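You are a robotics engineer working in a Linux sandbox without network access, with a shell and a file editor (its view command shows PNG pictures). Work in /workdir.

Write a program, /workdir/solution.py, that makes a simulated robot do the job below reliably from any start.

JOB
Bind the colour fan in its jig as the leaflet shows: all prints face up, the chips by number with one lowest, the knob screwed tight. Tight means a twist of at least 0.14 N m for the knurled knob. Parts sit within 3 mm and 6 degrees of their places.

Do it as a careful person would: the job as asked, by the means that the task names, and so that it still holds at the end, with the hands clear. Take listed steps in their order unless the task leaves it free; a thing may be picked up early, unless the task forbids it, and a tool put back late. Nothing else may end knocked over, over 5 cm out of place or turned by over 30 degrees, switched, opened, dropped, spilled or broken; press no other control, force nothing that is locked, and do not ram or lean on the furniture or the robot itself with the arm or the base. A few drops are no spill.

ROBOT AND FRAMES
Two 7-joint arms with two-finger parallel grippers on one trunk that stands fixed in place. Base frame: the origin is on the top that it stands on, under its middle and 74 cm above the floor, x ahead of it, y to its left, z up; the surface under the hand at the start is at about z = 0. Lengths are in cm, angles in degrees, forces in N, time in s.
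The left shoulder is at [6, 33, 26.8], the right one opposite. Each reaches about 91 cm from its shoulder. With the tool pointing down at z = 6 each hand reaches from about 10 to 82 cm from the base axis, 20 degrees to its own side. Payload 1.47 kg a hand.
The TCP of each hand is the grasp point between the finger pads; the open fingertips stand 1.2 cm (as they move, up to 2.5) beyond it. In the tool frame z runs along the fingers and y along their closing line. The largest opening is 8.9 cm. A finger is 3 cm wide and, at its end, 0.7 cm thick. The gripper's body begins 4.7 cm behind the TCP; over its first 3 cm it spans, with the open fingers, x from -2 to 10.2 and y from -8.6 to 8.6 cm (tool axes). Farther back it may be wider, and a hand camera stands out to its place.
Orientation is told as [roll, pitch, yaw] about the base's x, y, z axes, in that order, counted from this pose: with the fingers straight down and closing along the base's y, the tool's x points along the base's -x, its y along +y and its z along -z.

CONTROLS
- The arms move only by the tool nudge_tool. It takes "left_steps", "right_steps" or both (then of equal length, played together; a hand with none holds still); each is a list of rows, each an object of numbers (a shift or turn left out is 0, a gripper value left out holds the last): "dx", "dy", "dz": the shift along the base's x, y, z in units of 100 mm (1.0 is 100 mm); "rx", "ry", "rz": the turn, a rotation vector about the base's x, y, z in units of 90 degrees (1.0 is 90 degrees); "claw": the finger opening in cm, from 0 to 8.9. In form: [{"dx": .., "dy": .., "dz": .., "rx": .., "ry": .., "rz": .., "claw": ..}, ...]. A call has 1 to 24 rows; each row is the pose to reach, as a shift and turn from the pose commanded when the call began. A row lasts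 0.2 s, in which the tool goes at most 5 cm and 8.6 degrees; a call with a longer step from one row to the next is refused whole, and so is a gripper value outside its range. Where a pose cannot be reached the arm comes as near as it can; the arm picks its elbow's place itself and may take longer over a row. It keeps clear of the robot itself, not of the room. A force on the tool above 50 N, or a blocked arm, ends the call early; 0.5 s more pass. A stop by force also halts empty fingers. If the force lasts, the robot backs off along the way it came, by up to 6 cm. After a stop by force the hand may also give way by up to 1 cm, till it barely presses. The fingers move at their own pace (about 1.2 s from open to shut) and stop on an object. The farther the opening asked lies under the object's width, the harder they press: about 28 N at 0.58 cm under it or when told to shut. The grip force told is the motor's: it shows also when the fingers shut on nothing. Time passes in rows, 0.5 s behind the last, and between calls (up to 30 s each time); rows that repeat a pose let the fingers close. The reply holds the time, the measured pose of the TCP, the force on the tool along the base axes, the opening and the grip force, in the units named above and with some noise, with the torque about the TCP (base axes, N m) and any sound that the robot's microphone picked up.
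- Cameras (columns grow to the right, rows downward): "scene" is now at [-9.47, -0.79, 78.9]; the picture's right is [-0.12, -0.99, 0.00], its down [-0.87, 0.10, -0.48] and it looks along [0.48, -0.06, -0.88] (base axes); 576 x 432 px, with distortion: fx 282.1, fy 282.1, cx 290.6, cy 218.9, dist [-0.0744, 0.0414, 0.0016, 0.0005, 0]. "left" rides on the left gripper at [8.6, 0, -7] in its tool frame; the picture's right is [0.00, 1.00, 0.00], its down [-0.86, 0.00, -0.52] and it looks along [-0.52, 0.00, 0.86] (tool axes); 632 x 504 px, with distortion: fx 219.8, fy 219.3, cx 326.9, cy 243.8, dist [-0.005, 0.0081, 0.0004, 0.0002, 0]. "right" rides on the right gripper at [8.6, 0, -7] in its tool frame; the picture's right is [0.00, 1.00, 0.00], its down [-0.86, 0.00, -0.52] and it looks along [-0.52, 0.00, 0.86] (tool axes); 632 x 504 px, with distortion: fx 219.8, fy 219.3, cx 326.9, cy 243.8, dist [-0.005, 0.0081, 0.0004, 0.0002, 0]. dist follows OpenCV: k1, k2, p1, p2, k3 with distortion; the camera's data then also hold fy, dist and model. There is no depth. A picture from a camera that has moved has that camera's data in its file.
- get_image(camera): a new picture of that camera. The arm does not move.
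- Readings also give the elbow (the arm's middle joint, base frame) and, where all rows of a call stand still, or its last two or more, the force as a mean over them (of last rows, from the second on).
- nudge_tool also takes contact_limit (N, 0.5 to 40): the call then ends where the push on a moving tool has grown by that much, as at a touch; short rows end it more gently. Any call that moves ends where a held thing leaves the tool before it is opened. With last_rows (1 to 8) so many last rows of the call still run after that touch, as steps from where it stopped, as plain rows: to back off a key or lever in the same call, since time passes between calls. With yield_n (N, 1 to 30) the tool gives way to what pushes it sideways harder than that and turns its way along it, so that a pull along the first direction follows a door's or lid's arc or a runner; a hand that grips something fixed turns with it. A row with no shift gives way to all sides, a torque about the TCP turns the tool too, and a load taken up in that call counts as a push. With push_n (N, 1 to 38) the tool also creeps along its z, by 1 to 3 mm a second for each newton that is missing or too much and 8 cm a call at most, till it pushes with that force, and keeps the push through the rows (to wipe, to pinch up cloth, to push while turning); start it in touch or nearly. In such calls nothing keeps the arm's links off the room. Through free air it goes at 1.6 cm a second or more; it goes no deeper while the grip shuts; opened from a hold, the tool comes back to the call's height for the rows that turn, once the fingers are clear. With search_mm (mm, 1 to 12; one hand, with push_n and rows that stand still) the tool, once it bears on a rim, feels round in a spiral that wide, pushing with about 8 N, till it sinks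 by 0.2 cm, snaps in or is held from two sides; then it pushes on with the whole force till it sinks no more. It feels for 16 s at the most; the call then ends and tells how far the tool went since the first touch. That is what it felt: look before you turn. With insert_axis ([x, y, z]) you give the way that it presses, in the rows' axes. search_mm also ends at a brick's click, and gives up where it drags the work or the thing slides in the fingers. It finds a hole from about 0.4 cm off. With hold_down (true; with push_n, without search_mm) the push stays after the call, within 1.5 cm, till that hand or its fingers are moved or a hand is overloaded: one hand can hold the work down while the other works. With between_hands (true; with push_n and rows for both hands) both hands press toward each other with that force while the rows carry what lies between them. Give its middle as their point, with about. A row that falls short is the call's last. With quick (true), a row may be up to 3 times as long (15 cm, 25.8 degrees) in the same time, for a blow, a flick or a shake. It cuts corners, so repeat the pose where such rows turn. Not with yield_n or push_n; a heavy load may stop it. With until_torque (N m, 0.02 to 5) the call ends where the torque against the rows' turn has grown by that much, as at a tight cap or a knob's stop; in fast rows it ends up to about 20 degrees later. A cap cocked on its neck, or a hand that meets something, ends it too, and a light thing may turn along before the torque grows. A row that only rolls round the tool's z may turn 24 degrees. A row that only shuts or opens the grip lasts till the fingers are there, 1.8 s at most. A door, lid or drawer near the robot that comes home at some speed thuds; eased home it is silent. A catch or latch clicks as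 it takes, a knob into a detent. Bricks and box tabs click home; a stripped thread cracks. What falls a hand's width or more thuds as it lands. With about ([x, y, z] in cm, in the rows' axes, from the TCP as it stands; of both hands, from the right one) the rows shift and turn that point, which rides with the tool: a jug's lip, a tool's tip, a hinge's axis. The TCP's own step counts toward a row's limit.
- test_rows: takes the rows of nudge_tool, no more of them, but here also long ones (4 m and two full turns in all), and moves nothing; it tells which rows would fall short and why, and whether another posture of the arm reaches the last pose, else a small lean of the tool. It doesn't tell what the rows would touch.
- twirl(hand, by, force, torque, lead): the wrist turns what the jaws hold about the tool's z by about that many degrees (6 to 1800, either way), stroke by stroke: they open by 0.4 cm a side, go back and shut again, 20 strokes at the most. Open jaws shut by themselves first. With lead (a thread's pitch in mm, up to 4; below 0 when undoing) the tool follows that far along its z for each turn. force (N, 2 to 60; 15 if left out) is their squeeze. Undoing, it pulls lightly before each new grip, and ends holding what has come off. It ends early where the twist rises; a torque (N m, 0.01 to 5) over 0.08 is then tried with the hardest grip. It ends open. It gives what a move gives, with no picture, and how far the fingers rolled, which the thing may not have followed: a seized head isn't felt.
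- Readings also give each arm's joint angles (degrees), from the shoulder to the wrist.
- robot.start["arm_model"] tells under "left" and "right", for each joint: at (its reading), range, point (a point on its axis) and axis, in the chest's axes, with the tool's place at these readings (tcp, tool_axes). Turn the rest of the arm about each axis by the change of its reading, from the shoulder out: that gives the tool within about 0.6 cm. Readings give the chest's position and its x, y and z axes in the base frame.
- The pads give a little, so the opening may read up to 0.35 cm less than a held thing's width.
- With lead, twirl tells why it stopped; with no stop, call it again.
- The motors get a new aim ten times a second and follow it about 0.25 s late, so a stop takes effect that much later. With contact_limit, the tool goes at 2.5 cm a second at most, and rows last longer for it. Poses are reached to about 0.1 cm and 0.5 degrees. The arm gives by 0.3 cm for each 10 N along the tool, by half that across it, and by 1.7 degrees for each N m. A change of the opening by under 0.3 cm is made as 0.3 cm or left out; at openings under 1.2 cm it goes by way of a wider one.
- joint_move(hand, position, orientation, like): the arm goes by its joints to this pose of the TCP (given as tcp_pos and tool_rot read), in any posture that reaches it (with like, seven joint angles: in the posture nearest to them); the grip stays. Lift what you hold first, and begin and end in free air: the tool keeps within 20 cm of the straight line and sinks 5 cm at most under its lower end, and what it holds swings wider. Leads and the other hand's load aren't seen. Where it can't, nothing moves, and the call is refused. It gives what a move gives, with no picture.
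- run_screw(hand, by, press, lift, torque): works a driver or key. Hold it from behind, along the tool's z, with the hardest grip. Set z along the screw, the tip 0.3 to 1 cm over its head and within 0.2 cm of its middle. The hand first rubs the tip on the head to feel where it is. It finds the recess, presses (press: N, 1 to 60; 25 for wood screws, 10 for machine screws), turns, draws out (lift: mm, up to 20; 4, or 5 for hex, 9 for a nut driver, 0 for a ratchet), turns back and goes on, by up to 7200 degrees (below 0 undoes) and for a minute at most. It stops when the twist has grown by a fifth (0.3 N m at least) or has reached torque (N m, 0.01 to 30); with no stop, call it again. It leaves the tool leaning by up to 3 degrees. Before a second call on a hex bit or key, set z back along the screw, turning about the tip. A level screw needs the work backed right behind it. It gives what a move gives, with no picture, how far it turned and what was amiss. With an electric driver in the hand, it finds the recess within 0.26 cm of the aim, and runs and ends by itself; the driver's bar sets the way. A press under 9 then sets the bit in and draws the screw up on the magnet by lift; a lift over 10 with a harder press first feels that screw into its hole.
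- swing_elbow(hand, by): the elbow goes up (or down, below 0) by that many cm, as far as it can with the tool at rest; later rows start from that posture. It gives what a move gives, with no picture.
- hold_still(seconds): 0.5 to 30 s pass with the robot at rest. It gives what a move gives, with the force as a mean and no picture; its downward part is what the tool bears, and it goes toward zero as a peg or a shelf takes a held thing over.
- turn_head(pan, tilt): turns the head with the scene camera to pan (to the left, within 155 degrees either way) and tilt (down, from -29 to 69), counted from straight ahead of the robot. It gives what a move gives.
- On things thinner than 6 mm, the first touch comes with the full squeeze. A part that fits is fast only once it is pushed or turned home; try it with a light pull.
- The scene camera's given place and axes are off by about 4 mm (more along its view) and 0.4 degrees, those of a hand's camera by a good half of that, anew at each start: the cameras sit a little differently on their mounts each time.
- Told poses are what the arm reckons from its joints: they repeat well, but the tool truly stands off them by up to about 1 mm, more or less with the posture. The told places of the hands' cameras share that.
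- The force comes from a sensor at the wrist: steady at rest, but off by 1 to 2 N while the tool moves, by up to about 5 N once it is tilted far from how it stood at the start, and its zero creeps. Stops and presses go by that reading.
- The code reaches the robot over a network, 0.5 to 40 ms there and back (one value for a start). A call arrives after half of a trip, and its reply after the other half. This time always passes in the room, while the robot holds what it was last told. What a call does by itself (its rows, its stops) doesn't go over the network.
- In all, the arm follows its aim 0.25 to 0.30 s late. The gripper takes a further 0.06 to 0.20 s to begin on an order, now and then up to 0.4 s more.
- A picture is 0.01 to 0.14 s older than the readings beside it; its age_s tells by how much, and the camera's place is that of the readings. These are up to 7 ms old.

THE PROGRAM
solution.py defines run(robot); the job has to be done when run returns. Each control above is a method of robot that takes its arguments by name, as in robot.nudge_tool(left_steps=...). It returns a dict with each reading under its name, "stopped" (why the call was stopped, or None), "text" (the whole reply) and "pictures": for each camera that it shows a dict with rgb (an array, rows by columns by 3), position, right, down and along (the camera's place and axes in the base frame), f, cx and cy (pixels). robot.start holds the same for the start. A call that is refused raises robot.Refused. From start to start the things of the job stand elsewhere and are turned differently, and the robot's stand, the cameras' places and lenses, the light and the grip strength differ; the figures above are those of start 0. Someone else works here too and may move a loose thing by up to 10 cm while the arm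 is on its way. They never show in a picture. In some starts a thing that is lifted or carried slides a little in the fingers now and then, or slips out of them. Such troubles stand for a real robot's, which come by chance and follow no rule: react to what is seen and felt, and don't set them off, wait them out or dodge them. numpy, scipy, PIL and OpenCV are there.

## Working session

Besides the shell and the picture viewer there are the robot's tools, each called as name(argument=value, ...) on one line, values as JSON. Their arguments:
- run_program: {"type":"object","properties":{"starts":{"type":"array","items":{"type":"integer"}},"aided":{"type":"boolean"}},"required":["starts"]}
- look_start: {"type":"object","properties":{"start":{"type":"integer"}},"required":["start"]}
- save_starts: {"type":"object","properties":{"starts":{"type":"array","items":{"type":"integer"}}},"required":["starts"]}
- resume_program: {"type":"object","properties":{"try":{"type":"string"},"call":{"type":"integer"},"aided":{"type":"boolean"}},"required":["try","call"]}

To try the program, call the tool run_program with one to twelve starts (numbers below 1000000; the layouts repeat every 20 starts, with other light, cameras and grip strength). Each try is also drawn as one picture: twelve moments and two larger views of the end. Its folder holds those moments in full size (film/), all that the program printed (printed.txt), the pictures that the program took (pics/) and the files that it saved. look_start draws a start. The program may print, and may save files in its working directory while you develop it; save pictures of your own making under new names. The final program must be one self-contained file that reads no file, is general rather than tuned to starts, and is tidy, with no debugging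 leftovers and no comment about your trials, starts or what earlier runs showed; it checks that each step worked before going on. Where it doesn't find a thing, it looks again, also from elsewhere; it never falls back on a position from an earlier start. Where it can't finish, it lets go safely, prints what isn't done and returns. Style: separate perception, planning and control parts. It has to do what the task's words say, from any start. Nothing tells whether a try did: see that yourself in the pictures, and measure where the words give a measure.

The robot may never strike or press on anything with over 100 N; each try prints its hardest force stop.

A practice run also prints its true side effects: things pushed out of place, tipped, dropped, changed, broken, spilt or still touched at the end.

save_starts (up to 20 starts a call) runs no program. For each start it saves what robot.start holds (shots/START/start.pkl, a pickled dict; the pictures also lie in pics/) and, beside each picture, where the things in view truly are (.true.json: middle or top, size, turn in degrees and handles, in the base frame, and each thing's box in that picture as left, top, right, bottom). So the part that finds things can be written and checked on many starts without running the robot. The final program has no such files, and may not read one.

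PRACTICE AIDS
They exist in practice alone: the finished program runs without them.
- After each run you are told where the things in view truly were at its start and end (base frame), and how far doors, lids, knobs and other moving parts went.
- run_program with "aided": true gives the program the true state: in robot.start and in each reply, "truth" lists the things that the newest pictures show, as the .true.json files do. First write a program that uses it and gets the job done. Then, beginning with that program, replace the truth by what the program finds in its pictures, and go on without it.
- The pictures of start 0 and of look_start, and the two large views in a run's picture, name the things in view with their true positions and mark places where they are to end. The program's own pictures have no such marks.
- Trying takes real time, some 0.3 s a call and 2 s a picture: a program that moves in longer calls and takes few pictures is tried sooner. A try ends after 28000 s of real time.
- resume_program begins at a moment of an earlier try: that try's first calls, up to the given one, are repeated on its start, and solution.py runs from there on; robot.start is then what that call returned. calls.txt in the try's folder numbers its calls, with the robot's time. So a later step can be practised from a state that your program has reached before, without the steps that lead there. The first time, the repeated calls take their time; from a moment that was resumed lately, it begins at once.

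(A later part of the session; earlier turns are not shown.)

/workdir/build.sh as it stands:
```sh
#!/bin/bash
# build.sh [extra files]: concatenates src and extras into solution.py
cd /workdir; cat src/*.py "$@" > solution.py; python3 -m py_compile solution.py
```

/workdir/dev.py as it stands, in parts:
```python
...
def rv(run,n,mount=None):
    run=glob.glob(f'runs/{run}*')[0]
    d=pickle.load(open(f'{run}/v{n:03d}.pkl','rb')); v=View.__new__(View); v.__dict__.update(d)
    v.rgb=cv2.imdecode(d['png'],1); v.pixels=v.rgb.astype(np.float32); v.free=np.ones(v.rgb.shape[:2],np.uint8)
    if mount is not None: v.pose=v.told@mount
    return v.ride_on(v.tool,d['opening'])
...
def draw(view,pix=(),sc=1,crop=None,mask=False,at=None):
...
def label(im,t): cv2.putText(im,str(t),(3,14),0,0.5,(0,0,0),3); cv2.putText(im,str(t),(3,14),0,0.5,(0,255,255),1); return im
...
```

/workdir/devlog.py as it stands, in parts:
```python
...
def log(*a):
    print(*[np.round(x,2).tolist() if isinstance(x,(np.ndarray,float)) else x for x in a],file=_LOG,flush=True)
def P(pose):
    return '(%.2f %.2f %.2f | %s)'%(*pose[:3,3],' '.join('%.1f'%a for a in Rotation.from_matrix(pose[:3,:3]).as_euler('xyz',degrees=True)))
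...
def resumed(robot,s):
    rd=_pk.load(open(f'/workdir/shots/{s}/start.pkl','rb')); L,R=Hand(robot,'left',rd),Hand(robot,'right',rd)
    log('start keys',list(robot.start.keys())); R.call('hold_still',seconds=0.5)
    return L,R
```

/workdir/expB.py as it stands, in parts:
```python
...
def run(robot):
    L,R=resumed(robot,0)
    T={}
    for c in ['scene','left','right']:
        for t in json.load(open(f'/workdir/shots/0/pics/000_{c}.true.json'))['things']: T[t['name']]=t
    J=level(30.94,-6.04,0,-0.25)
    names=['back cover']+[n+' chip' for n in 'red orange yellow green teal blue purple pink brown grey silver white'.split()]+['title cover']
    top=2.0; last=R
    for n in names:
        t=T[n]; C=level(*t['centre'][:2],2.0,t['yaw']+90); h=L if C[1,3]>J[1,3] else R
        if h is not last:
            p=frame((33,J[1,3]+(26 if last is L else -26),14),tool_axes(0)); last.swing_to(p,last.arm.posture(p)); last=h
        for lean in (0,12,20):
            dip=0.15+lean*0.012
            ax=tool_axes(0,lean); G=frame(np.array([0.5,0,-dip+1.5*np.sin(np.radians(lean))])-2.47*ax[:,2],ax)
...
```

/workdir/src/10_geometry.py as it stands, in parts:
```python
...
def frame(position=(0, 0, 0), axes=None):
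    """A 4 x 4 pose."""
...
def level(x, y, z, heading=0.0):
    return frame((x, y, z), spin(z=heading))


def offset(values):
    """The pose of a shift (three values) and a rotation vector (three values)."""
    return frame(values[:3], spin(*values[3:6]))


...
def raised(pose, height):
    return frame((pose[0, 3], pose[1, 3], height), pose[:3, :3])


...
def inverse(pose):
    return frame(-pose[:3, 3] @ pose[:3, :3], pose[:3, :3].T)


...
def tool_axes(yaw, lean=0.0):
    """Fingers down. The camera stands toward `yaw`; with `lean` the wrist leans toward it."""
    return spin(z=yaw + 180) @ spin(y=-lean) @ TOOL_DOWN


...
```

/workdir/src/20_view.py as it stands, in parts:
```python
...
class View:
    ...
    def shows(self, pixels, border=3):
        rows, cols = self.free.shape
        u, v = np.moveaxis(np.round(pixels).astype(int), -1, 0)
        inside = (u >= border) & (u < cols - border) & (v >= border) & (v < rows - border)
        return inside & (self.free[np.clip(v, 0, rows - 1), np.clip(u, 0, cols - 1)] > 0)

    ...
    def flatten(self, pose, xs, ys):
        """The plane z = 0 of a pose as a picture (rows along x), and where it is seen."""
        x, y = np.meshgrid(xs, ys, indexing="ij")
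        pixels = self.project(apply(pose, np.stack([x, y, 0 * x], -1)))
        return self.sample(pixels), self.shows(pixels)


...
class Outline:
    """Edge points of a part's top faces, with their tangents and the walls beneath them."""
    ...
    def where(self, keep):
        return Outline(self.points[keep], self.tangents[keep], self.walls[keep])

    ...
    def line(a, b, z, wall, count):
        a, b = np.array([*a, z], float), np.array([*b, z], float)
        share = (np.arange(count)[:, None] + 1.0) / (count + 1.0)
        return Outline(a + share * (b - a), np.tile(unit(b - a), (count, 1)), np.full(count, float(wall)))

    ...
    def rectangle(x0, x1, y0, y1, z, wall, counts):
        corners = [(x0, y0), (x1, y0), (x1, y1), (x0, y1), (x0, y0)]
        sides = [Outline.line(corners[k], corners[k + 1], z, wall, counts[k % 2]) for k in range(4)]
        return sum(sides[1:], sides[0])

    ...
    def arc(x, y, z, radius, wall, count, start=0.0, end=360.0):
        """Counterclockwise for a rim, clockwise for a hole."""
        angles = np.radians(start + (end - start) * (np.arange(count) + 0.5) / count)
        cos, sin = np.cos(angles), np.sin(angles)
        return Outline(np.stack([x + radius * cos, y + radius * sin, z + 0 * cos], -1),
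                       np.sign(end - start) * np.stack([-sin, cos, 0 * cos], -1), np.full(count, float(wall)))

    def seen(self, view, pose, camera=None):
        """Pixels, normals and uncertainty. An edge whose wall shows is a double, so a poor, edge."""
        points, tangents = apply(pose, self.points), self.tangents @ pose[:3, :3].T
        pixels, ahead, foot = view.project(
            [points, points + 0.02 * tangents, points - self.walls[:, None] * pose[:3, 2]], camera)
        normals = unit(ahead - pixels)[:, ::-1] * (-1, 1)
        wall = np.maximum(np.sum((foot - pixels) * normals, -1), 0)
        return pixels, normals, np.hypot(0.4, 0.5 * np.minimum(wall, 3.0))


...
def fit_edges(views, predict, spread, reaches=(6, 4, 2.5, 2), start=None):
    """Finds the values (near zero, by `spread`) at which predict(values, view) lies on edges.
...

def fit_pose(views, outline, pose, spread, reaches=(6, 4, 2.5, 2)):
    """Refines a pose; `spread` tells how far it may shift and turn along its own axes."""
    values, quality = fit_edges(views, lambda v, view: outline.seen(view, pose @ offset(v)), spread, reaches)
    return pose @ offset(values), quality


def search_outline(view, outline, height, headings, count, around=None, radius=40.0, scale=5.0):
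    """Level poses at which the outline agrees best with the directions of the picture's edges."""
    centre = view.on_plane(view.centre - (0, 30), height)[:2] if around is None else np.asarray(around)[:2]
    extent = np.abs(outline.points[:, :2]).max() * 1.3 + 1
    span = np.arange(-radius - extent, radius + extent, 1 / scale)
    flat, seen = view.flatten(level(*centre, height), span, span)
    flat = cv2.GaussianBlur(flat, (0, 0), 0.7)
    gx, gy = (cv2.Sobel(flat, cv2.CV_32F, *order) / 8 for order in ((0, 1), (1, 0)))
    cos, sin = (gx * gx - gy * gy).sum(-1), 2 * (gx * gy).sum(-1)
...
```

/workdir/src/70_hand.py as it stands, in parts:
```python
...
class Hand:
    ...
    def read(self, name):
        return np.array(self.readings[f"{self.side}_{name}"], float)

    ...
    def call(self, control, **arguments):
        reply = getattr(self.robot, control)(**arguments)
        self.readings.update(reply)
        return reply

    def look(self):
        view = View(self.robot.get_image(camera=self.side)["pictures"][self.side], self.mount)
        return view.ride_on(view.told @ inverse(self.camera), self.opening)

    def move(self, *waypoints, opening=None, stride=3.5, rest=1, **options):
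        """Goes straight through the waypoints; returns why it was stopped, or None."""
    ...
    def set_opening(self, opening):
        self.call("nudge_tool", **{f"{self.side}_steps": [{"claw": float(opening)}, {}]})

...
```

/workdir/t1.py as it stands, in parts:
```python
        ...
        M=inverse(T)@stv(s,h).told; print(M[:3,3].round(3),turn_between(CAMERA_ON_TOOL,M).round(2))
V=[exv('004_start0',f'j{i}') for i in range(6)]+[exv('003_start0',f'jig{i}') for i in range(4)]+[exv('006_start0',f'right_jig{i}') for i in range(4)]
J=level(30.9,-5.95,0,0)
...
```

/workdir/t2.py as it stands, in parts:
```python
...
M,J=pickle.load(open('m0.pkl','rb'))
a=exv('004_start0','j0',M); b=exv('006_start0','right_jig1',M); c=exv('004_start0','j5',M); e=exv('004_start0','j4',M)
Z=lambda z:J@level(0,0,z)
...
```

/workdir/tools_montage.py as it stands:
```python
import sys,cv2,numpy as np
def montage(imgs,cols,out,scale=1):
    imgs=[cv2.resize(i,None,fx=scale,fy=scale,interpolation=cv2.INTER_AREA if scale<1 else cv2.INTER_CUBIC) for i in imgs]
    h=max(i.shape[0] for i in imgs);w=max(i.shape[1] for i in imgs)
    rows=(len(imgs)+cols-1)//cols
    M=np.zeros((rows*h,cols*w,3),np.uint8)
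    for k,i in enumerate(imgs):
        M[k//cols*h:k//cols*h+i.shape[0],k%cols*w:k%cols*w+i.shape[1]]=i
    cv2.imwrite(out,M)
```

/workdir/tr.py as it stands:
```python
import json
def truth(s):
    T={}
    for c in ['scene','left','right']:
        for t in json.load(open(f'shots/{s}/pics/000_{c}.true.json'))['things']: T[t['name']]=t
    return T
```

```bash
cd /workdir && cat runs/012_start0/log.txt | cut -c1-520 | tail -n +2 | grep -v "^left_\|^right_"
```

```text
  #1 r hold_ {'seconds': 0.5} t 402.1 26.78 -6.0 9.29 | 0.3 0.2 59.9 F -0.7 0.6 3.2 Tz 0.03 gap 2.38 16.4 q -1 -18 55 153 23 40 155   
[('binding post', [26.7, -6.0, 4.2], -95.0, [1.5, 7.0], [1.6, 1.6, 5.5], 1), ('nylon washer', [26.7, -6.0, 5.7], -89.0, [5.5, 5.9], [2.2, 2.2, 0.4], 0)]
  #2 r twirl {'by': 360, 'torque': 0.2, 'lead': 1.2, 'force': 15} t 429.1 26.72 -6.02 9.14 | 0.7 -0.1 60.0 F 0.1 -0.2 -0.2 Tz 0.0 gap 3.55 0.0 q -4 -19 58 153 27 41 152   fingers rolled: 360.0 strokes: 3
{'stopped': None, 'clock': 429.1, 'fingers rolled': 360.0, 'strokes': 3, 'pictures': {}}
[('binding post', [26.7, -6.0, 4.2], -94.0, [1.5, 7.0], [1.6, 1.6, 5.5], 0), ('nylon washer', [26.7, -6.0, 5.7], -89.0, [5.5, 5.9], [2.2, 2.2, 0.4], 0)]
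  #3 look right v001 
clock: 429.1
chest position: [0.01, 0.0, 26.8]
chest axes: [[1.0, 0.0, 0.0], [0.0, 1.0, 0.0], [0.0, 0.0, 1.0]]
head pan, tilt: [-6.8, 61.3]
fingers rolled: 360.0
strokes: 3
  #4 r twirl {'by': 360, 'torque': 0.2, 'lead': 1.2, 'force': 15} t 456.6 26.81 -5.96 9.08 | 0.8 0.3 59.5 F -0.1 -0.3 -0.4 Tz -0.01 gap 3.55 0.1 q -3 -18 57 152 25 40 154   fingers rolled: 360.0 strokes: 3
{'stopped': None, 'clock': 456.6, 'fingers rolled': 360.0, 'strokes': 3, 'pictures': {}}
[('binding post', [26.7, -6.0, 4.2], -94.0, [1.5, 7.0], [1.6, 1.6, 5.5], 0), ('nylon washer', [26.7, -6.0, 5.7], -88.0, [5.5, 5.9], [2.2, 2.2, 0.4], 0)]
  #5 look right v002 
  #6 r twirl {'by': 360, 'torque': 0.2, 'lead': 1.2, 'force': 15} t 484.5 26.85 -6.04 8.96 | 0.5 0.2 59.7 F -0.1 -0.5 -0.4 Tz 0.0 gap 3.59 0.0 q -3 -18 58 153 25 40 154   fingers rolled: 360.0 strokes: 3
{'stopped': None, 'clock': 484.5, 'fingers rolled': 360.0, 'strokes': 3, 'pictures': {}}
[('binding post', [26.7, -6.0, 4.2], -94.0, [1.5, 7.0], [1.6, 1.6, 5.5], 0), ('nylon washer', [26.7, -6.0, 5.7], -88.0, [5.5, 5.9], [2.2, 2.2, 0.4], 0)]
  #7 look right v003 
  #8 r twirl {'by': 360, 'torque': 0.2, 'lead': 1.2, 'force': 15} t 512.1 26.78 -5.95 8.85 | 1.0 0.0 59.6 F -0.3 -0.2 -0.3 Tz 0.0 gap 3.59 0.0 q -3 -18 58 153 25 40 154   fingers rolled: 360.0 strokes: 3
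{'stopped': None, 'clock': 512.1, 'fingers rolled': 360.0, 'strokes': 3, 'pictures': {}}
[('binding post', [26.7, -6.0, 4.2], -94.0, [1.5, 7.0], [1.6, 1.6, 5.5], 0), ('nylon washer', [26.7, -6.0, 5.7], -88.0, [5.5, 5.9], [2.2, 2.2, 0.4], 0)]
  #9 look right v004 
  #10 r twirl {'by': 360, 'torque': 0.2, 'lead': 1.2, 'force': 15} t 540.0 26.88 -5.97 8.77 | 1.1 -0.3 59.5 F -0.2 -0.3 0.0 Tz 0.01 gap 3.59 0.0 q -3 -18 58 153 26 39 153   fingers rolled: 360.0 strokes: 3
{'stopped': None, 'clock': 540.0, 'fingers rolled': 360.0, 'strokes': 3, 'pictures': {}}
[('binding post', [26.7, -6.0, 4.2], -94.0, [1.5, 7.0], [1.6, 1.6, 5.5], 0), ('nylon washer', [26.7, -6.0, 5.7], -88.0, [5.5, 5.9], [2.2, 2.2, 0.4], 0)]
  #11 look right v005 
  #12 r twirl {'by': 360, 'torque': 0.2, 'lead': 1.2, 'force': 15} t 563.7 26.84 -6.08 8.66 | -0.4 -1.0 161.7 F -0.3 -0.3 -0.2 Tz 0.01 gap 3.63 0.1 q 12 -13 41 154 16 37 58 STOP the twist at the wrist rose to the torque asked for fingers rolled: 113.0 strokes: 3 stopped: the twist at the wrist rose to the torque asked for
{'stopped': 'the twist at the wrist rose to the torque asked for', 'clock': 563.7, 'fingers rolled': 113.0, 'strokes': 3, 'pictures': {}}
[('binding post', [26.7, -6.0, 4.2], -92.0, [1.5, 7.0], [1.6, 1.6, 5.5], 0), ('nylon washer', [26.7, -6.0, 5.7], -88.0, [5.5, 5.9], [2.2, 2.2, 0.4], 0)]
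  #13 look right v006 
  #14 r twirl {'by': 360, 'torque': 0.2, 'lead': 1.2, 'force': 15} t 576.3 26.81 -6.08 8.64 | -0.3 -1.0 148.7 F 0.0 -0.5 0.1 Tz -0.01 gap 3.59 0.0 q 11 -13 43 154 17 37 71 STOP the twist at the wrist rose to the torque asked for fingers rolled: 8.0 strokes: 2 stopped: the twist at the wrist rose to the torque asked for
{'stopped': 'the twist at the wrist rose to the torque asked for', 'clock': 576.3, 'fingers rolled': 8.0, 'strokes': 2, 'pictures': {}}
[('binding post', [26.7, -6.0, 4.2], -92.0, [1.5, 7.0], [1.6, 1.6, 5.5], 0), ('nylon washer', [26.7, -6.0, 5.7], -88.0, [5.5, 5.9], [2.2, 2.2, 0.4], 0)]
  #15 look right v007 
  #16 r twirl {'by': 360, 'torque': 0.2, 'lead': 1.2, 'force': 15} t 590.3 26.81 -6.07 8.61 | -0.4 -0.7 177.4 F -0.2 -0.4 0.0 Tz 0.01 gap 3.59 0.1 q 15 -12 38 154 14 37 44 STOP the twist at the wrist rose to the torque asked for fingers rolled: 27.0 strokes: 2 stopped: the twist at the wrist rose to the torque asked for
{'stopped': 'the twist at the wrist rose to the torque asked for', 'clock': 590.3, 'fingers rolled': 27.0, 'strokes': 2, 'pictures': {}}
[('binding post', [26.7, -6.0, 4.2], -92.0, [1.5, 7.0], [1.6, 1.6, 5.5], 0), ('nylon washer', [26.7, -6.0, 5.7], -88.0, [5.5, 5.9], [2.2, 2.2, 0.4], 0)]
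  #17 look right v008 
  #18 r nudge  t 591.6 26.75 -6.03 13.02 | -0.4 -0.7 177.4 F -0.1 -0.4 -0.5 Tz 0.01 gap 3.59 0.0 q 17 -20 35 151 17 47 42   
[('binding post', [26.7, -6.0, 4.2], -92.0, [1.5, 7.0], [1.6, 1.6, 5.5], 0), ('nylon washer', [26.7, -6.0, 5.7], -88.0, [5.5, 5.9], [2.2, 2.2, 0.4], 0)]
  #19 look right v009 
```

```bash
cd /workdir && grep -n twirl runs/012_start0/calls.txt | tail -4; cat > expE.py <<'E'
def run(robot):
    L,R=resumed(robot,0); h=R
    p=h.pose; p=frame((26.72,-6.04,p[2,3]),tool_axes(20)); h.move(p)
    h.set_opening(0)
    for k in range(45):
        r=h.call('nudge_tool',right_steps=[dict(rz=-3/90)]*3)
        if 'crack' in r['text']: log(r['text']); break
    h.set_opening(3.6); h.move(raised(h.pose,13)); h.look()
E
./build.sh devlog.py expE.py; N=$(grep twirl runs/012_start0/calls.txt | tail -3 | head -1 | cut -d' ' -f1); echo $N
```

```text
362:362 540.0 s twirl
365:365 563.7 s twirl
368:368 576.3 s twirl
371:371 590.3 s twirl
365
```

resume_program(try="runs/012_start0", call=365)

```text
start 0: the program ran to its end; ended at 624 s after 51 calls; force stops 0; side effects: none; picture: runs/013_start0/film.png
truly, at the start (base frame, cm): binding post middle [40.9, -38.5, 3.9], turned -88.0 degrees; back cover middle [40.2, 28.4, 2.2], turned -87.0 degrees; red chip middle [28.7, -25.8, 2.1], turned -88.0 degrees; orange chip middle [26.7, 14.5, 2.1], turned -87.0 degrees; yellow chip middle [42.9, -25.2, 2.1], turned -88.0 degrees; green chip middle [41.3, 8.7, 2.1], turned -87.0 degrees; teal chip middle [26.0, 27.7, 2.1], turned -87.0 degrees; blue chip middle [29.2, -39.0, 2.1], turned -88.0 degrees; purple chip middle [40.5, 21.8, 2.1], turned -87.0 degrees; pink chip middle [28.4, -19.2, 2.1], turned -88.0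 degrees; brown chip middle [27.1, 7.9, 2.1], turned -87.0 degrees; grey chip middle [42.6, -18.6, 2.1], turned -88.0 degrees; silver chip middle [26.4, 21.1, 2.1], turned -87.0 degrees; white chip middle [40.9, 15.3, 2.1], turned -87.0 degrees; title cover middle [29.0, -32.4, 2.2], turned -88.0 degrees; nylon washer middle [40.2, -32.1, 2.1], turned -88.0 degrees
truly, at the end (base frame, cm): back cover middle [30.7, -6.0, 2.1], turned -90.0 degrees; red chip middle [30.8, -6.0, 2.4], turned -90.0 degrees; orange chip middle [30.7, -6.0, 2.6], turned -90.0 degrees; yellow chip middle [30.7, -6.0, 2.9], turned -90.0 degrees; green chip middle [30.7, -6.0, 3.1], turned -90.0 degrees; teal chip middle [30.7, -6.0, 3.4], turned -90.0 degrees; blue chip middle [30.7, -6.0, 3.6], turned -90.0 degrees; purple chip middle [30.8, -6.0, 3.8], turned -90.0 degrees; pink chip middle [30.8, -6.0, 4.1], turned -90.0 degrees; brown chip middle [30.7, -6.0, 4.3], turned -90.0 degrees; grey chip middle [30.8, -6.0, 4.6], turned -90.0 degrees; silver chip middle [30.7, -6.0, 4.8], turned -90.0 degrees; white chip middle [30.8, -6.0, 5.1], turned -90.0 degrees; title cover middle [30.7, -6.0, 5.3], turned -89.0 degrees; nylon washer middle [26.7, -6.0, 5.7], turned -88.0 degrees; knurled knob middle [26.7, -6.0, 6.7], turned -56.0 degrees
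```

```bash
cd /workdir && cat runs/013_start0/log.txt | tail -n +2 | awk '{printf "%s yaw %s z %s Fz %s Tz %s gap %s %s %s %s %s %s| ", $1,$12,$8,$16,$18,$20,$21,$30,$31,$32,$33; if (NR%2==0) print ""}'
```

```text
#1 yaw -0.4 z 26.83 Fz -0.2 Tz -0.2 gap 0.0 gap 37 58  | #2 yaw -160.1 z 8.67 Fz -0.2 Tz 0.02 gap 3.63 0.1    | 
#3 yaw -160.2 z 8.68 Fz -0.1 Tz 0.01 gap 2.38 27.6    | #4 yaw -163.0 z 8.68 Fz 0.1 Tz 0.06 gap 2.38 28.4    | 
#5 yaw -165.8 z 8.68 Fz 0.1 Tz 0.2 gap 2.38 27.6    | #6 yaw -168.6 z 8.67 Fz -0.1 Tz 0.27 gap 2.38 28.4    | 
#7 yaw -171.7 z 8.66 Fz 0.1 Tz 0.26 gap 2.38 27.8    | #8 yaw -174.8 z 8.65 Fz -0.1 Tz 0.25 gap 2.38 27.5    | 
#9 yaw -177.6 z 8.65 Fz 0.1 Tz 0.18 gap 2.38 27.6    | #10 yaw 179.2 z 8.64 Fz 0.0 Tz 0.18 gap 2.42 27.8    | 
#11 yaw 176.3 z 8.61 Fz -0.1 Tz 0.2 gap 2.42 27.6    | #12 yaw 173.3 z 8.61 Fz 0.2 Tz 0.16 gap 2.42 27.8    | 
#13 yaw 170.3 z 8.61 Fz 0.0 Tz 0.14 gap 2.38 28.3    | #14 yaw 167.2 z 8.6 Fz -0.1 Tz 0.11 gap 2.38 28.4    | 
#15 yaw 164.0 z 8.6 Fz 0.1 Tz 0.08 gap 2.38 27.9    | #16 yaw 161.2 z 8.6 Fz 0.3 Tz 0.05 gap 2.38 27.8    | 
#17 yaw 158.3 z 8.6 Fz -0.1 Tz 0.17 gap 2.38 28.1    | #18 yaw 155.6 z 8.6 Fz 0.5 Tz 0.25 gap 2.3 27.9    | 
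#19 yaw 152.4 z 8.6 Fz 0.3 Tz 0.28 gap 2.38 27.8    | #20 yaw 149.7 z 8.6 Fz -0.1 Tz 0.28 gap 2.38 27.9    | 
#21 yaw 146.2 z 8.59 Fz -0.3 Tz 0.24 gap 2.38 27.9    | #22 yaw 143.2 z 8.63 Fz -0.2 Tz 0.21 gap 2.42 28.2    | 
#23 yaw 140.4 z 8.63 Fz -0.2 Tz 0.17 gap 2.42 28.2    | #24 yaw 137.0 z 8.62 Fz -0.2 Tz 0.12 gap 2.42 28.0    | 
#25 yaw 134.1 z 8.62 Fz -0.3 Tz 0.13 gap 2.38 27.6    | #26 yaw 131.1 z 8.63 Fz -0.1 Tz 0.1 gap 2.38 27.8    | 
#27 yaw 128.0 z 8.63 Fz -0.3 Tz 0.11 gap 2.38 27.4    | #28 yaw 125.3 z 8.62 Fz 0.0 Tz 0.11 gap 2.38 27.9    | 
#29 yaw 122.4 z 8.62 Fz -0.3 Tz 0.19 gap 2.38 28.2    | #30 yaw 119.5 z 8.62 Fz -0.1 Tz 0.24 gap 2.38 27.6    | 
#31 yaw 116.3 z 8.62 Fz 0.1 Tz 0.24 gap 2.38 27.8    | #32 yaw 113.3 z 8.62 Fz -0.1 Tz 0.23 gap 2.38 28.0    | 
#33 yaw 110.3 z 8.62 Fz -0.2 Tz 0.24 gap 2.38 28.2    | #34 yaw 107.2 z 8.62 Fz -0.1 Tz 0.22 gap 2.42 27.9    | 
#35 yaw 104.3 z 8.63 Fz -0.1 Tz 0.19 gap 2.42 27.5    | #36 yaw 101.3 z 8.63 Fz 0.0 Tz 0.14 gap 2.42 28.2    | 
#37 yaw 98.2 z 8.62 Fz 0.0 Tz 0.12 gap 2.38 28.2    | #38 yaw 95.1 z 8.62 Fz 0.0 Tz 0.07 gap 2.38 27.9    | 
#39 yaw 92.3 z 8.62 Fz 0.0 Tz 0.06 gap 2.38 28.2    | #40 yaw 89.2 z 8.63 Fz -0.3 Tz 0.08 gap 2.3 28.0    | 
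#41 yaw 86.5 z 8.62 Fz 0.1 Tz 0.2 gap 2.38 28.4    | #42 yaw 83.7 z 8.62 Fz 0.0 Tz 0.32 gap 2.38 27.8    | 
#43 yaw 80.5 z 8.62 Fz -0.3 Tz 0.31 gap 2.38 28.1    | #44 yaw 77.4 z 8.63 Fz -0.3 Tz 0.25 gap 2.38 27.4    | 
#45 yaw 74.3 z 8.63 Fz -0.2 Tz 0.23 gap 2.38 27.7    | #46 yaw 71.1 z 8.63 Fz 0.0 Tz 0.2 gap 2.42 28.0    | 
#47 yaw 68.4 z 8.62 Fz -0.5 Tz 0.17 gap 2.42 28.3    | #48 yaw 65.3 z 8.64 Fz -0.1 Tz 0.15 gap 2.42 27.9    | 
#49 yaw 64.8 z 8.64 Fz -0.1 Tz -0.01 gap 3.59 0.0    | #50 yaw 64.8 z 12.97 Fz -0.4 Tz 0.0 gap 3.59 0.1    | 
#51 yaw  z  Fz  Tz  gap      | 
```

```bash
cd /workdir
cat > t4.py <<'E'
from dev import *
BODY=(Outline.line((-4.1,-1.8),(5.1,-1.8),0,.24,22)+Outline.line((5.1,1.8),(-4.1,1.8),0,.24,22)+Outline.line((5.5,-1.4),(5.5,1.4),0,.24,8)
     +Outline.arc(-4.1,0.4,0,1.4,.24,6,90,180)+Outline.arc(-4.1,-0.4,0,1.4,.24,6,180,270)+Outline.arc(-4,0,0,.45,0,12,360,0))
LAB=Outline.rectangle(2.05,5.15,-1.55,1.55,0,0,(8,8))
names='red orange yellow green teal blue purple pink brown grey silver white'.split()
T=truth(0); MR=offset([-0.156, 0.119, -0.297,-0.187, 0.006, 0.099])
B=[];ims=[]
for k,nm in enumerate(names):
    t=T[nm+' chip']; C=level(*t['centre'][:2],2.24,t['yaw']+90); acc=[]
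    for j in (1,2,3):
        v=rv('010',6*(k+1)+j); 
        if v.side=='right': v.pose=v.told@MR
        Pp=C if j<3 else v.tool@inverse(rv('010',6*(k+1)+2).tool)@C
        Pp,q=fit_pose([v],BODY+LAB,Pp,[.4,.4,.3,1,1,1],(8,5,3,2,2))
        im,_=v.flatten(Pp,np.arange(5.0,2.97,-0.03),np.arange(1.35,-1.36,-0.03)); g=im.mean(-1); g=(g-np.percentile(g,2))/(np.percentile(g,90)-np.percentile(g,2))
        acc.append(g); print(round(q,2),end=' ')
    g=np.mean(acc,0); ims.append(np.repeat((np.clip(g,0,1)*255).astype(np.uint8)[...,None],3,-1))
    B.append(g[3:63,10:80].reshape(12,5,14,5).mean((1,3)))
print()
for blk in (B[:6],B[6:]):
    for r in range(12): print(' '.join(''.join('#' if x<0.3 else '+' if x<0.7 else '.' for x in b[r]) for b in blk))
montage(ims,12,'v/a.png',1.2)
E
python3 t4.py
```

```text
1.0 0.98 0.96 0.97 0.99 0.94 0.99 0.85 0.89 1.0 1.0 0.62 0.99 0.95 0.93 1.0 0.96 1.0 0.98 0.98 0.54 1.0 0.85 0.85 0.91 0.98 0.98 1.0 0.92 0.99 0.97 0.78 0.9 0.8 0.63 0.49 
......+##..... .....+##+..... .....+##+..... ......###+.... ....+####+.... .....+##+.....
.....+###..... ....+####+.... ....+####+.... .....+###+.... ....#####+.... ....+####+....
.....####..... ....##++##.... ....##++##.... .....+###+.... ....##+....... ....##++##....
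......+##..... ....##+.##.... ....++.+##.... .....####+.... ....##+++..... ....##+.++....
......+##..... ....++.+##.... ......+##+.... .....#++#+.... ....#####+.... ....##+.......
......+##..... .......+#+.... ......+##+.... ....+#++#+.... ....##++##.... ....#####+....
......+##..... ......+##..... ......+##+.... ....##.+#+.... .......+##.... ....######....
......+##..... ......##+..... ....++.+##.... ....##.+#+.... ....++.+##.... ....##++##....
......+##..... .....##+...... ....##.+##.... ....######.... ....##.+##.... ....##++##....
......+##..... ....+##+...... ....##++##.... ....######.... ....##++##.... ....##++##....
......+##..... ....######.... ....#####+.... .......+#+.... ....#####+.... ....+####+....
......+#+..... ....+#####.... .....+##+..... .......+#+.... .....+##+..... .....+##+.....
....+####+.... .....+##+..... .....++++..... ...+#+.+##+... ....+#+..+#... .++##++##+#+..
....######.... ....+####+.... ....+####+.... ..+##++#####.. ...+##++###... .++##++##+##+.
.......###.... ....##++##.... ....##++##.... .+###++##+##+. ..+###++###... ..+##++#++##+.
.......##+.... ....##++##.... ....##+.##.... ...##++#+.##+. ....##+.+##... ...##+.+.+##..
......+##..... ....#####+.... ....##+.##.... ...##+##+.##+. ....##+..##... ...##+...+#+..
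......##+..... ....+####+.... ....###+##.... ...##+##+.##+. ....##+..##... ...##+..+##+..
......##+..... ....######.... ....+#####.... ...##++#+.##+. ....##+..##... ...##+.++#+...
.....+##...... ....##++##.... .....+++##.... ...##++#+.##+. ....##+..##... ...##+.+#++...
.....##+...... ....##++##.... .....+..##.... ...##++#+.##+. ....##+..##... ...##++###++..
.....##+...... ....##++##.... ....+#++##.... ...##++##.##+. ....##+..##... ...##++###++..
.....##+...... ....+####+.... ....+####+.... ...##++#####.. ....##+..##... ...++..+++++..
....+#+....... .....+##+..... .....+##+..... ...##+.+###+.. ....+#+..#+... ...++..+++++..
```

```bash
cd /workdir && cat > t5.py <<'E'
exec(open('t4.py').read().split('B=[]')[0])
ims=[]
for k,j in ((3,3),(6,3),(11,1),(11,2),(11,3),(10,2),(7,2),(7,3)):
    nm=names[k]; t=T[nm+' chip']; C=level(*t['centre'][:2],2.24,t['yaw']+90)
    v=rv('010',6*(k+1)+j)
    if v.side=='right': v.pose=v.told@MR
    P0=C if j<3 else v.tool@inverse(rv('010',6*(k+1)+2).tool)@C
    Pp,q=fit_pose([v],BODY+LAB,P0,[.4,.4,.3,1,1,1],(8,5,3,2,2))
    print(nm,j,P(inverse(P0)@Pp),q)
    ims.append(label(draw(v,[(BODY+LAB).seen(v,Pp)[0]],2.5,(65,95)),nm))
montage(ims,4,'v/a.png')
E
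python3 t5.py
```

```text
green 3 (0.10 0.04 -0.22 | 0.7 3.0 -0.7) 0.625
purple 3 (0.20 0.03 -0.25 | -0.6 2.4 1.2) 0.5432098765432098
white 1 (0.34 -0.00 -0.08 | -0.1 -0.3 -0.1) 0.7962962962962963
white 2 (0.09 0.06 -0.23 | -0.2 -1.5 -0.2) 0.6296296296296297
white 3 (-0.02 0.12 -0.13 | -0.2 3.3 -0.6) 0.4875
silver 2 (0.16 0.03 -0.25 | -0.3 -0.4 -0.1) 0.7777777777777778
pink 2 (0.09 -0.01 0.22 | -0.1 -0.2 0.2) 0.8518518518518519
pink 3 (-0.03 -0.01 0.00 | -0.1 1.1 -0.3) 0.8481012658227848
```

View /workdir/v/a.png

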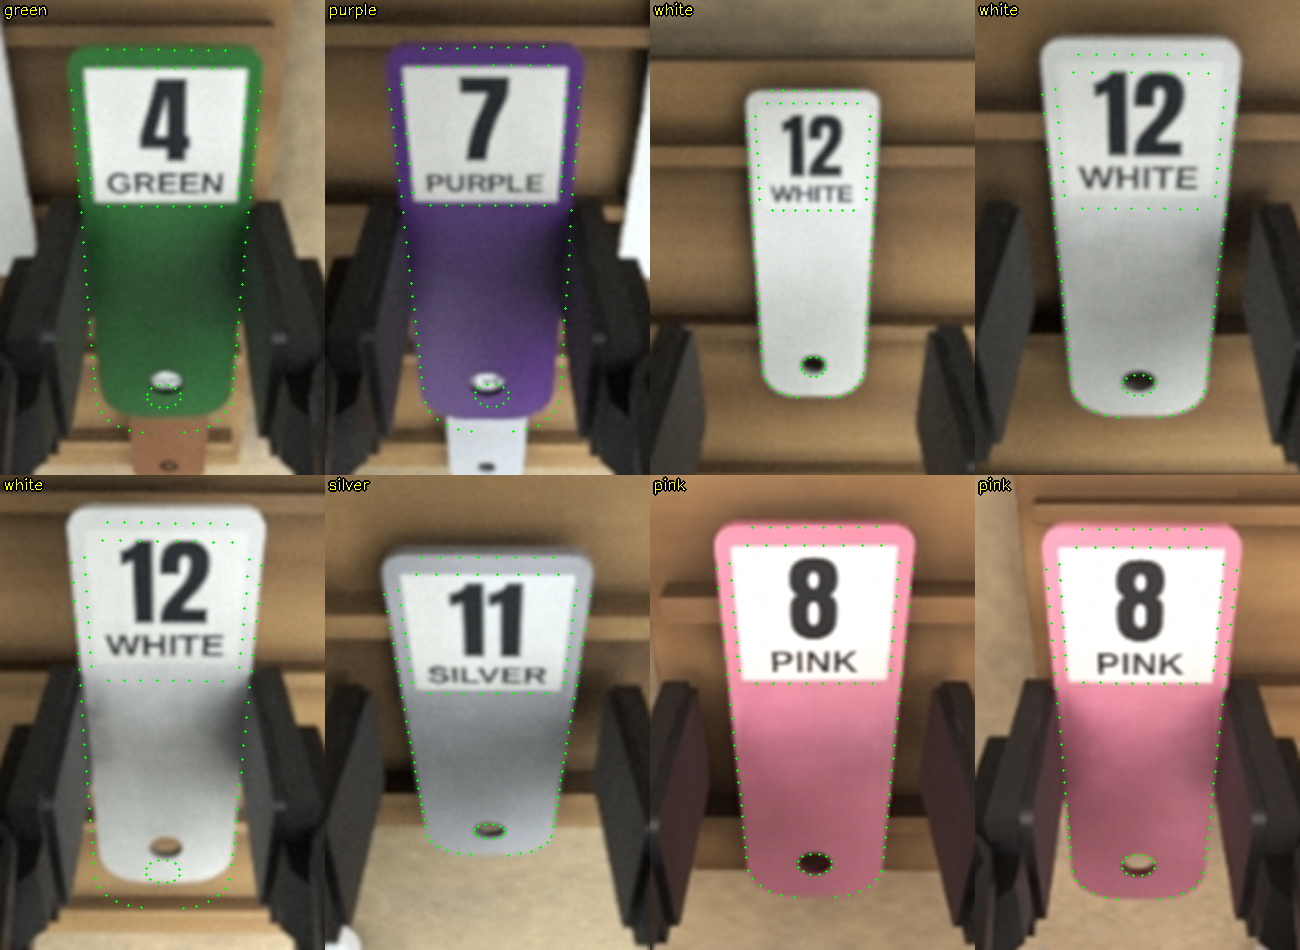

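```bash
cd /workdir && python3 - <<'E'
s=open('src/20_view.py').read()
s=s.replace("""        return pixels, normals, np.hypot(0.4, 0.5 * np.minimum(wall, 3.0))
""","""        blurred = 0.6 * wall * np.exp(-(wall / 4) ** 2)
        return pixels + blurred[:, None] * normals, normals, np.hypot(0.4, 0.4 * np.minimum(wall, 3.0))
""")
a=s.index("def fit_pose("); b=s.index("def search_outline")
s=s[:a]+'''def fit_pose(views, outline, pose, spread, reaches=(5, 3.5, 2.5, 2), tries=1, enough=0.9):
    """Refines a pose; `spread` tells how far it may shift and turn along its own axes.

    Further tries begin at scattered poses, until the fit is good enough.
    """
    scatter = np.random.default_rng(0).normal(size=(tries, 6)) * spread
    scatter[0] = 0
    best, best_quality = pose, -1.0
    for start in scatter:
        values, quality = fit_edges(views, lambda v, view: outline.seen(view, pose @ offset(v)), spread, reaches, start)
        if quality > best_quality + 0.02:
            best, best_quality = pose @ offset(values), quality
        if best_quality >= enough:
            break
    return best, best_quality


def visible_share(view, outline, pose):
    return float(view.shows(outline.seen(view, pose)[0]).mean())


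'''+s[b:]
open('src/20_view.py','w').write(s)
E
cat > t6.py <<'E'
exec(open('t4.py').read().split('B=[]')[0])
B=[]
for k,nm in enumerate(names):
    t=T[nm+' chip']; C=level(*t['centre'][:2],2.24,t['yaw']+90); acc=[]
    for j in (1,2,3):
        v=rv('010',6*(k+1)+j); 
        if v.side=='right': v.pose=v.told@MR
        Pp=C if j<3 else v.tool@inverse(rv('010',6*(k+1)+2).tool)@C
        t0=time.time()
        Pp,q=fit_pose([v],BODY+LAB if k<11 else BODY,Pp,[.3,.3,.3,1,1,1],tries=20)
        im,_=v.flatten(Pp,np.arange(5.0,2.97,-0.03),np.arange(1.35,-1.36,-0.03)); g=im.mean(-1); g=(g-np.percentile(g,2))/(np.percentile(g,90)-np.percentile(g,2))
        acc.append(g); print(round(q,2),round(time.time()-t0,2),end=' | ')
    g=np.mean(acc,0)
    B.append(g[3:63,15:75].reshape(12,5,12,5).mean((1,3)))
print()
for blk in (B[:6],B[6:]):
    for r in range(12): print(' '.join(''.join('#' if x<0.3 else '+' if x<0.7 else '.' for x in b[r]) for b in blk))
E
python3 t6.py
```

```text
1.0 0.01 | 0.98 0.01 | 0.96 0.01 | 0.97 0.01 | 0.99 0.06 | 0.98 0.05 | 0.99 0.01 | 0.93 0.08 | 0.96 0.07 | 1.0 0.02 | 1.0 0.06 | 0.88 0.28 | 0.99 0.02 | 0.95 0.07 | 0.93 0.08 | 1.0 0.02 | 0.96 0.02 | 1.0 0.02 | 0.98 0.03 | 0.96 0.03 | 0.89 0.27 | 1.0 0.01 | 0.91 0.06 | 0.89 0.26 | 0.96 0.02 | 0.98 0.08 | 0.86 0.28 | 1.0 0.02 | 0.92 0.02 | 0.99 0.02 | 0.95 0.02 | 0.78 0.27 | 0.9 0.25 | 0.92 0.02 | 0.93 0.02 | 0.98 0.03 | 
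.....+##.... ....+##+.... ..++++++++++ .....###+... ...+####+... ....+##+....
....+###.... ...+####+... ....++++.... ....+###+... ...#####+... ...+####+...
....####.... ...##++##... ...+++++.... ....+###+... ...##+...... ...##++##...
.....+##.... ...##+.##... ...+####+... ....####+... ...##+++.... ...##+.++...
.....+##.... ...++.+##... ...+++###... ....#++#+... ...#####+... ...##+......
.....+##.... ......+#+... ...++++#+... ...+#++#+... ...+#++##... ...#####+...
.....+##.... .....+##.... ......###... ...##.+#+... ......+##... ...######...
.....+##.... .....##+.... .....+##+... ...##.+#+... ...++.+##... ...##++##...
.....+##.... ....##+..... ...+.+##+... ..+##+###... ...##.+##... ...##++##...
.....+##.... ...+##+..... ...++.+##... ...######... ...##++##... ...##++##...
.....+##.... ...######... ...##++##... ......+#+... ...+####+... ...+####+...
.....+#+.... ...+####+... ...+#++#+... ......+#+... ....+##+.... ....+##+....
...######... ....++++.... ....++++.... ..+#+.+###+. ...+#+..##.. ..+++.++++..
...######... ....++++.... ...+####+... .+##++#####. ..+##++###.. .+##+.#####.
......###... ....++++.... ...##++##... +###++##+##+ .+###++###.. +###++##+##+
......##+... ...+####+... ...##+.##... ..##++#+.##+ ...##+.+##.. .+##++#+.##+
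.....+##.... ...######... ...##+.##... ..##+##+.##+ ...##+..##.. ..##++++.##+
.....##+.... ...##++##... ...###+##... ..##+##+.##+ ...##+..##.. ..##+...+##.
....+##+.... ...##++##... ...+#####... ..##+##+.##+ ...##+..##.. ..##+...##+.
....+##..... ...+####+... ....+++##... ..##++#+.##+ ...##+..##.. ..##+..+#+..
....##+..... ...+####+... ....+..##... ..##++#+.##+ ...##+..##.. ..##+.+##...
....##+..... ...##++##... ...+#++##... ..##++##+##+ ...##+..##.. ..##+.##+...
....##+..... ...##++##... ...+####+... ..##++#####. ...##+..##.. ..##++#####+
...+##...... ...+#++#+... ....+##+.... ..+#+.+##+.. ...+#+..++.. ..+#++#####+
```

```bash
cd /workdir && cat > t5.py <<'E'
exec(open('t4.py').read().split('B=[]')[0])
ims=[]
for k,j in ((2,1),(2,2),(2,3),(7,1),(7,2),(7,3),(10,2),(3,3)):
    nm=names[k]; t=T[nm+' chip']; C=level(*t['centre'][:2],2.24,t['yaw']+90)
    v=rv('010',6*(k+1)+j)
    if v.side=='right': v.pose=v.told@MR
    P0=C if j<3 else v.tool@inverse(rv('010',6*(k+1)+2).tool)@C
    Pp,q=fit_pose([v],BODY+LAB,P0,[.3,.3,.3,1,1,1],tries=20)
    print(nm,j,P(inverse(P0)@Pp),q)
    ims.append(label(draw(v,[(BODY+LAB).seen(v,Pp)[0],(BODY+LAB).seen(v,P0)[0]],2.5,(65,95)),nm))
montage(ims,4,'v/a.png')
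E
python3 t5.py
```

```text
yellow 1 (0.07 -0.04 0.24 | -0.0 -0.0 0.2) 0.9907407407407407
yellow 2 (0.40 -0.01 0.29 | 0.1 1.7 0.2) 0.9259259259259259
yellow 3 (0.40 0.04 0.29 | 0.2 1.9 0.3) 0.9629629629629629
pink 1 (0.09 -0.03 0.21 | -0.1 0.0 0.2) 1.0
pink 2 (0.45 -0.01 0.27 | -0.3 1.7 0.2) 0.9074074074074074
pink 3 (0.47 -0.02 0.30 | -0.0 1.6 -0.3) 0.8875
silver 2 (0.16 0.03 -0.25 | -0.3 -0.4 -0.1) 0.7777777777777778
green 3 (0.09 0.01 -0.45 | 0.1 0.6 -0.2) 0.8765432098765432
```

View /workdir/v/a.png

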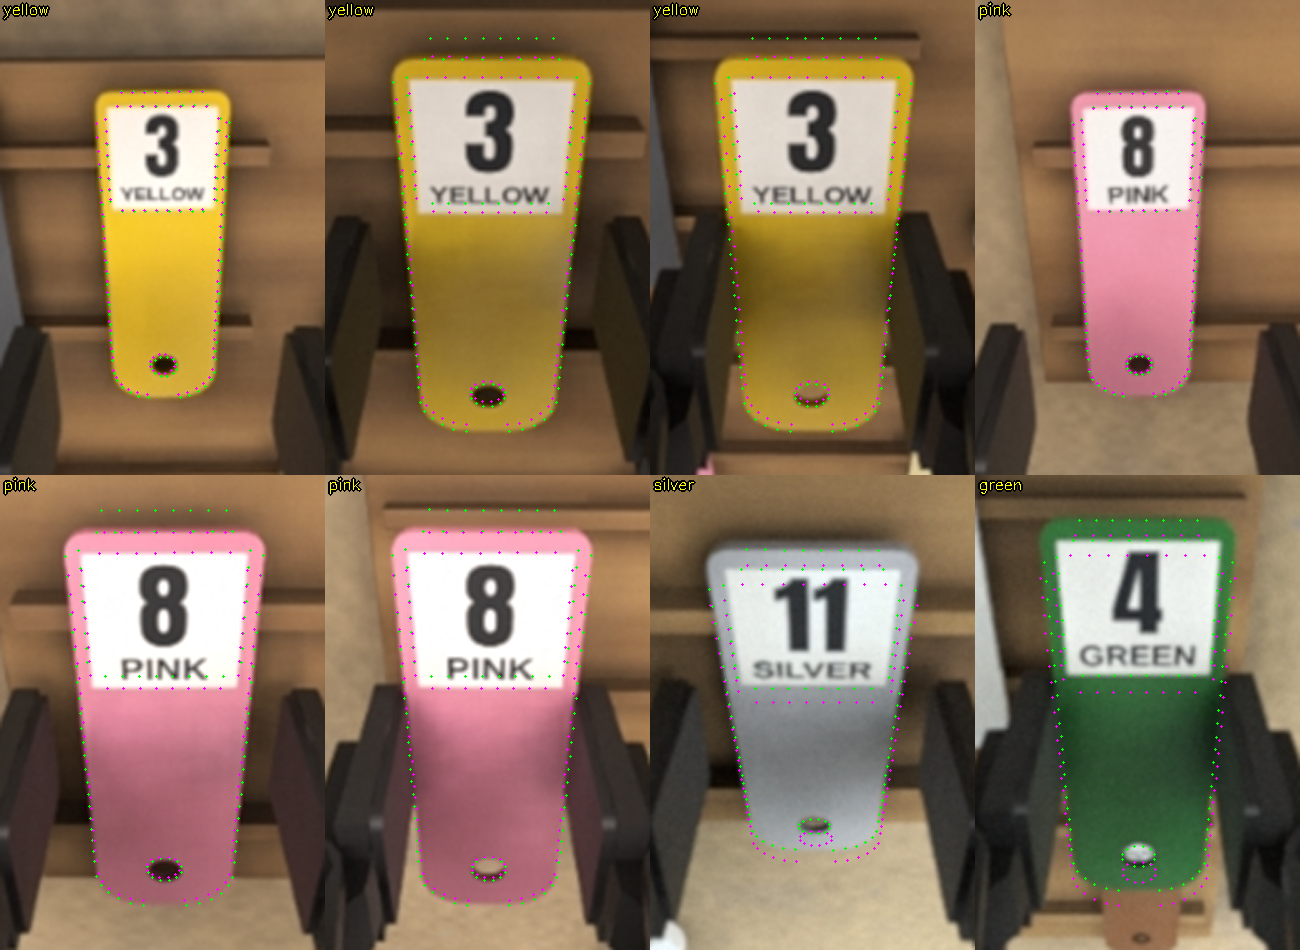

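```bash
cd /workdir && cat > t7.py <<'E'
exec(open('t4.py').read().split('B=[]')[0])
MM={}
for side in ('left','right'):
    V=[]
    for k,nm in enumerate(names):
        for j in (1,2):
            v=rv('010',6*(k+1)+j)
            if v.side==side: 
                t=T[nm+' chip']; v.C=level(*t['centre'][:2],2.24,t['yaw']+90); v.k=k; V.append(v)
    ks=sorted({v.k for v in V})
    def pred(x,v):
        i=9+3*ks.index(v.k)
        o=BODY+Outline.rectangle(2.05+x[6],5.15+x[7],-1.55-x[8],1.55+x[8],0,0,(8,8)) if v.k<10 else BODY
        return o.seen(v,v.C@level(x[i],x[i+1],0,x[i+2]),v.told@offset(x[:6]))
    best=None
    for z in (-0.3,0,0.3):
      for y in (-0.2,0,0.2):
        st=np.zeros(9+3*len(ks)); st[2]=z; st[1]=y
        x,q=fit_edges(V,pred,[.3]*3+[.3]*3+[.1]*3+[.04,.04,.4]*len(ks),(4,3,2,2,2),st)
        if best is None or q>best[1]: best=(x,q)
    x,q=best; print(side,x[:9].round(3).tolist(),q); MM[side]=offset(x[:6])
pickle.dump(MM,open('m0b.pkl','wb'))
J=level(30.94,-6.04,0,-0.25)
def model(a):
    return (Outline.rectangle(-7.5-a[0],7.5+a[0],-5.5-a[1],5.5+a[1],1+a[2],1,(30,22))
      +Outline.line((-3+0,-1.2-a[3]),(5.2,-1.2-a[3]),2+a[4],1,16)+Outline.line((5.2,1.2+a[3]),(-3,1.2+a[3]),2+a[4],1,16)
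      +Outline.line((5.25+a[5],-1.1),(5.25+a[5],1.1),2+a[4],1,6))
V=[exv('004_start0',f'j{i}') for i in range(6)]+[exv('003_start0',f'jig{i}') for i in range(4)]+[exv('006_start0',f'right_jig{i}') for i in range(4)]
pred=lambda v,view: model(v[9:]).seen(view,J@level(v[6],v[7],0,v[8]),view.told@MM['right']@offset(v[:6]))
for sp in ([0]*6+[1,1,5]+[.5]*6,[.3]*6+[1,1,5]+[0]*6,[.3]*6+[1,1,5]+[.5]*6):
    v,q=fit_edges(V,pred,sp,(6,4,3,2,2,2)); print(v.round(3).tolist(),q)
E
python3 t7.py
```

```text
left [0.079, 0.316, -0.078, -0.072, -0.215, -0.522, 0.031, -0.032, -0.036] 0.9804913294797688
right [-0.069, 0.102, -0.066, -0.125, -0.395, 0.236, 0.05, -0.028, -0.043] 1.0
[0.0, 0.0, 0.0, 0.0, 0.0, 0.0, 0.025, 0.002, -0.249, -0.05, -0.016, -0.078, -0.022, -0.004, -0.115] 0.9049064238745574
[-0.106, -0.013, -0.177, -0.129, 0.455, -0.056, -0.005, -0.002, -0.07, 0.0, 0.0, 0.0, 0.0, 0.0, 0.0] 0.9281740010116338
[-0.085, 0.004, -0.227, -0.083, 0.394, -0.141, -0.005, -0.001, 0.004, 0.043, 0.053, -0.048, 0.005, 0.003, -0.038] 0.9438543247344461
```

```bash
cd /workdir && cat > t7.py <<'E'
exec(open('t4.py').read().split('B=[]')[0])
MM={}
J=level(30.94,-6.04,0,-0.25)
LAB=Outline.rectangle(2.1,5.1,-1.5,1.5,0,0,(8,8))
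def model(a):
    return (Outline.rectangle(-7.5-a[0],7.5+a[6],-5.5-a[1],5.5+a[1],1+a[2],1,(30,22))
      +Outline.line((-3+0,-1.2-a[3]),(5.2,-1.2-a[3]),2+a[4],1,16)+Outline.line((5.2,1.2+a[3]),(-3,1.2+a[3]),2+a[4],1,16)
      +Outline.line((5.25+a[5],-1.1),(5.25+a[5],1.1),2+a[4],1,6))
for side in ('right','left'):
    V=[]
    for k,nm in enumerate(names):
        for j in (1,2):
            v=rv('010',6*(k+1)+j)
            if v.side==side: 
                t=T[nm+' chip']; v.C=level(*t['centre'][:2],2.24,t['yaw']+90); v.k=k; V.append(v)
    ks=sorted({v.k for v in V})
    W=[exv('004_start0',f'j{i}') for i in range(6)]+[exv('003_start0',f'jig{i}') for i in range(4)]+[exv('006_start0',f'right_jig{i}') for i in range(4)]+[rv('009',n) for n in (5,6,7,8,9)] if side=='right' else [rv('010',n) for n in (6,18,30,36,48,60,72)]
    for w in W: w.k=None
    def pred(x,v):
        cam=v.told@offset(x[:6])
        if v.k is None:
            o=model(x[9:16]) 
            if side=='left': o=o.where(o.points[:,2]<1.5)
            return o.seen(v,J@level(x[6],x[7],0,x[8]),cam)
        i=16+3*ks.index(v.k)
        o=BODY+LAB if v.k<10 else BODY
        return o.seen(v,v.C@level(x[i],x[i+1],0,x[i+2]),cam)
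    st=np.zeros(16+3*len(ks)); st[:6]=[-0.069, 0.102, -0.066, -0.125, -0.395, 0.236] if side=='right' else [0.079, 0.316, -0.078, -0.072, -0.215, -0.522]
    x,q=fit_edges(V+W,pred,[.3]*3+[.3]*3+[.2,.2,1]+[.3]*7+[.04,.04,.4]*len(ks),(4,3,2,2,2),st)
    print(side,x[:6].round(3).tolist(),x[6:9].round(3),x[9:16].round(3),q); MM[side]=offset(x[:6])
pickle.dump(MM,open('m0b.pkl','wb'))
E
python3 t7.py
```

```text
right [-0.131, 0.057, -0.093, -0.11, -0.053, 0.021] [-0.01  0.    0.09] [-0.    0.03 -0.2   0.   -0.15 -0.04  0.03] 0.9661108122646584
left [0.076, 0.302, -0.051, -0.126, -0.205, -0.542] [0.01 0.1  0.34] [-0.02 -0.02 -0.13  0.    0.    0.    0.01] 0.9590614078881677
```

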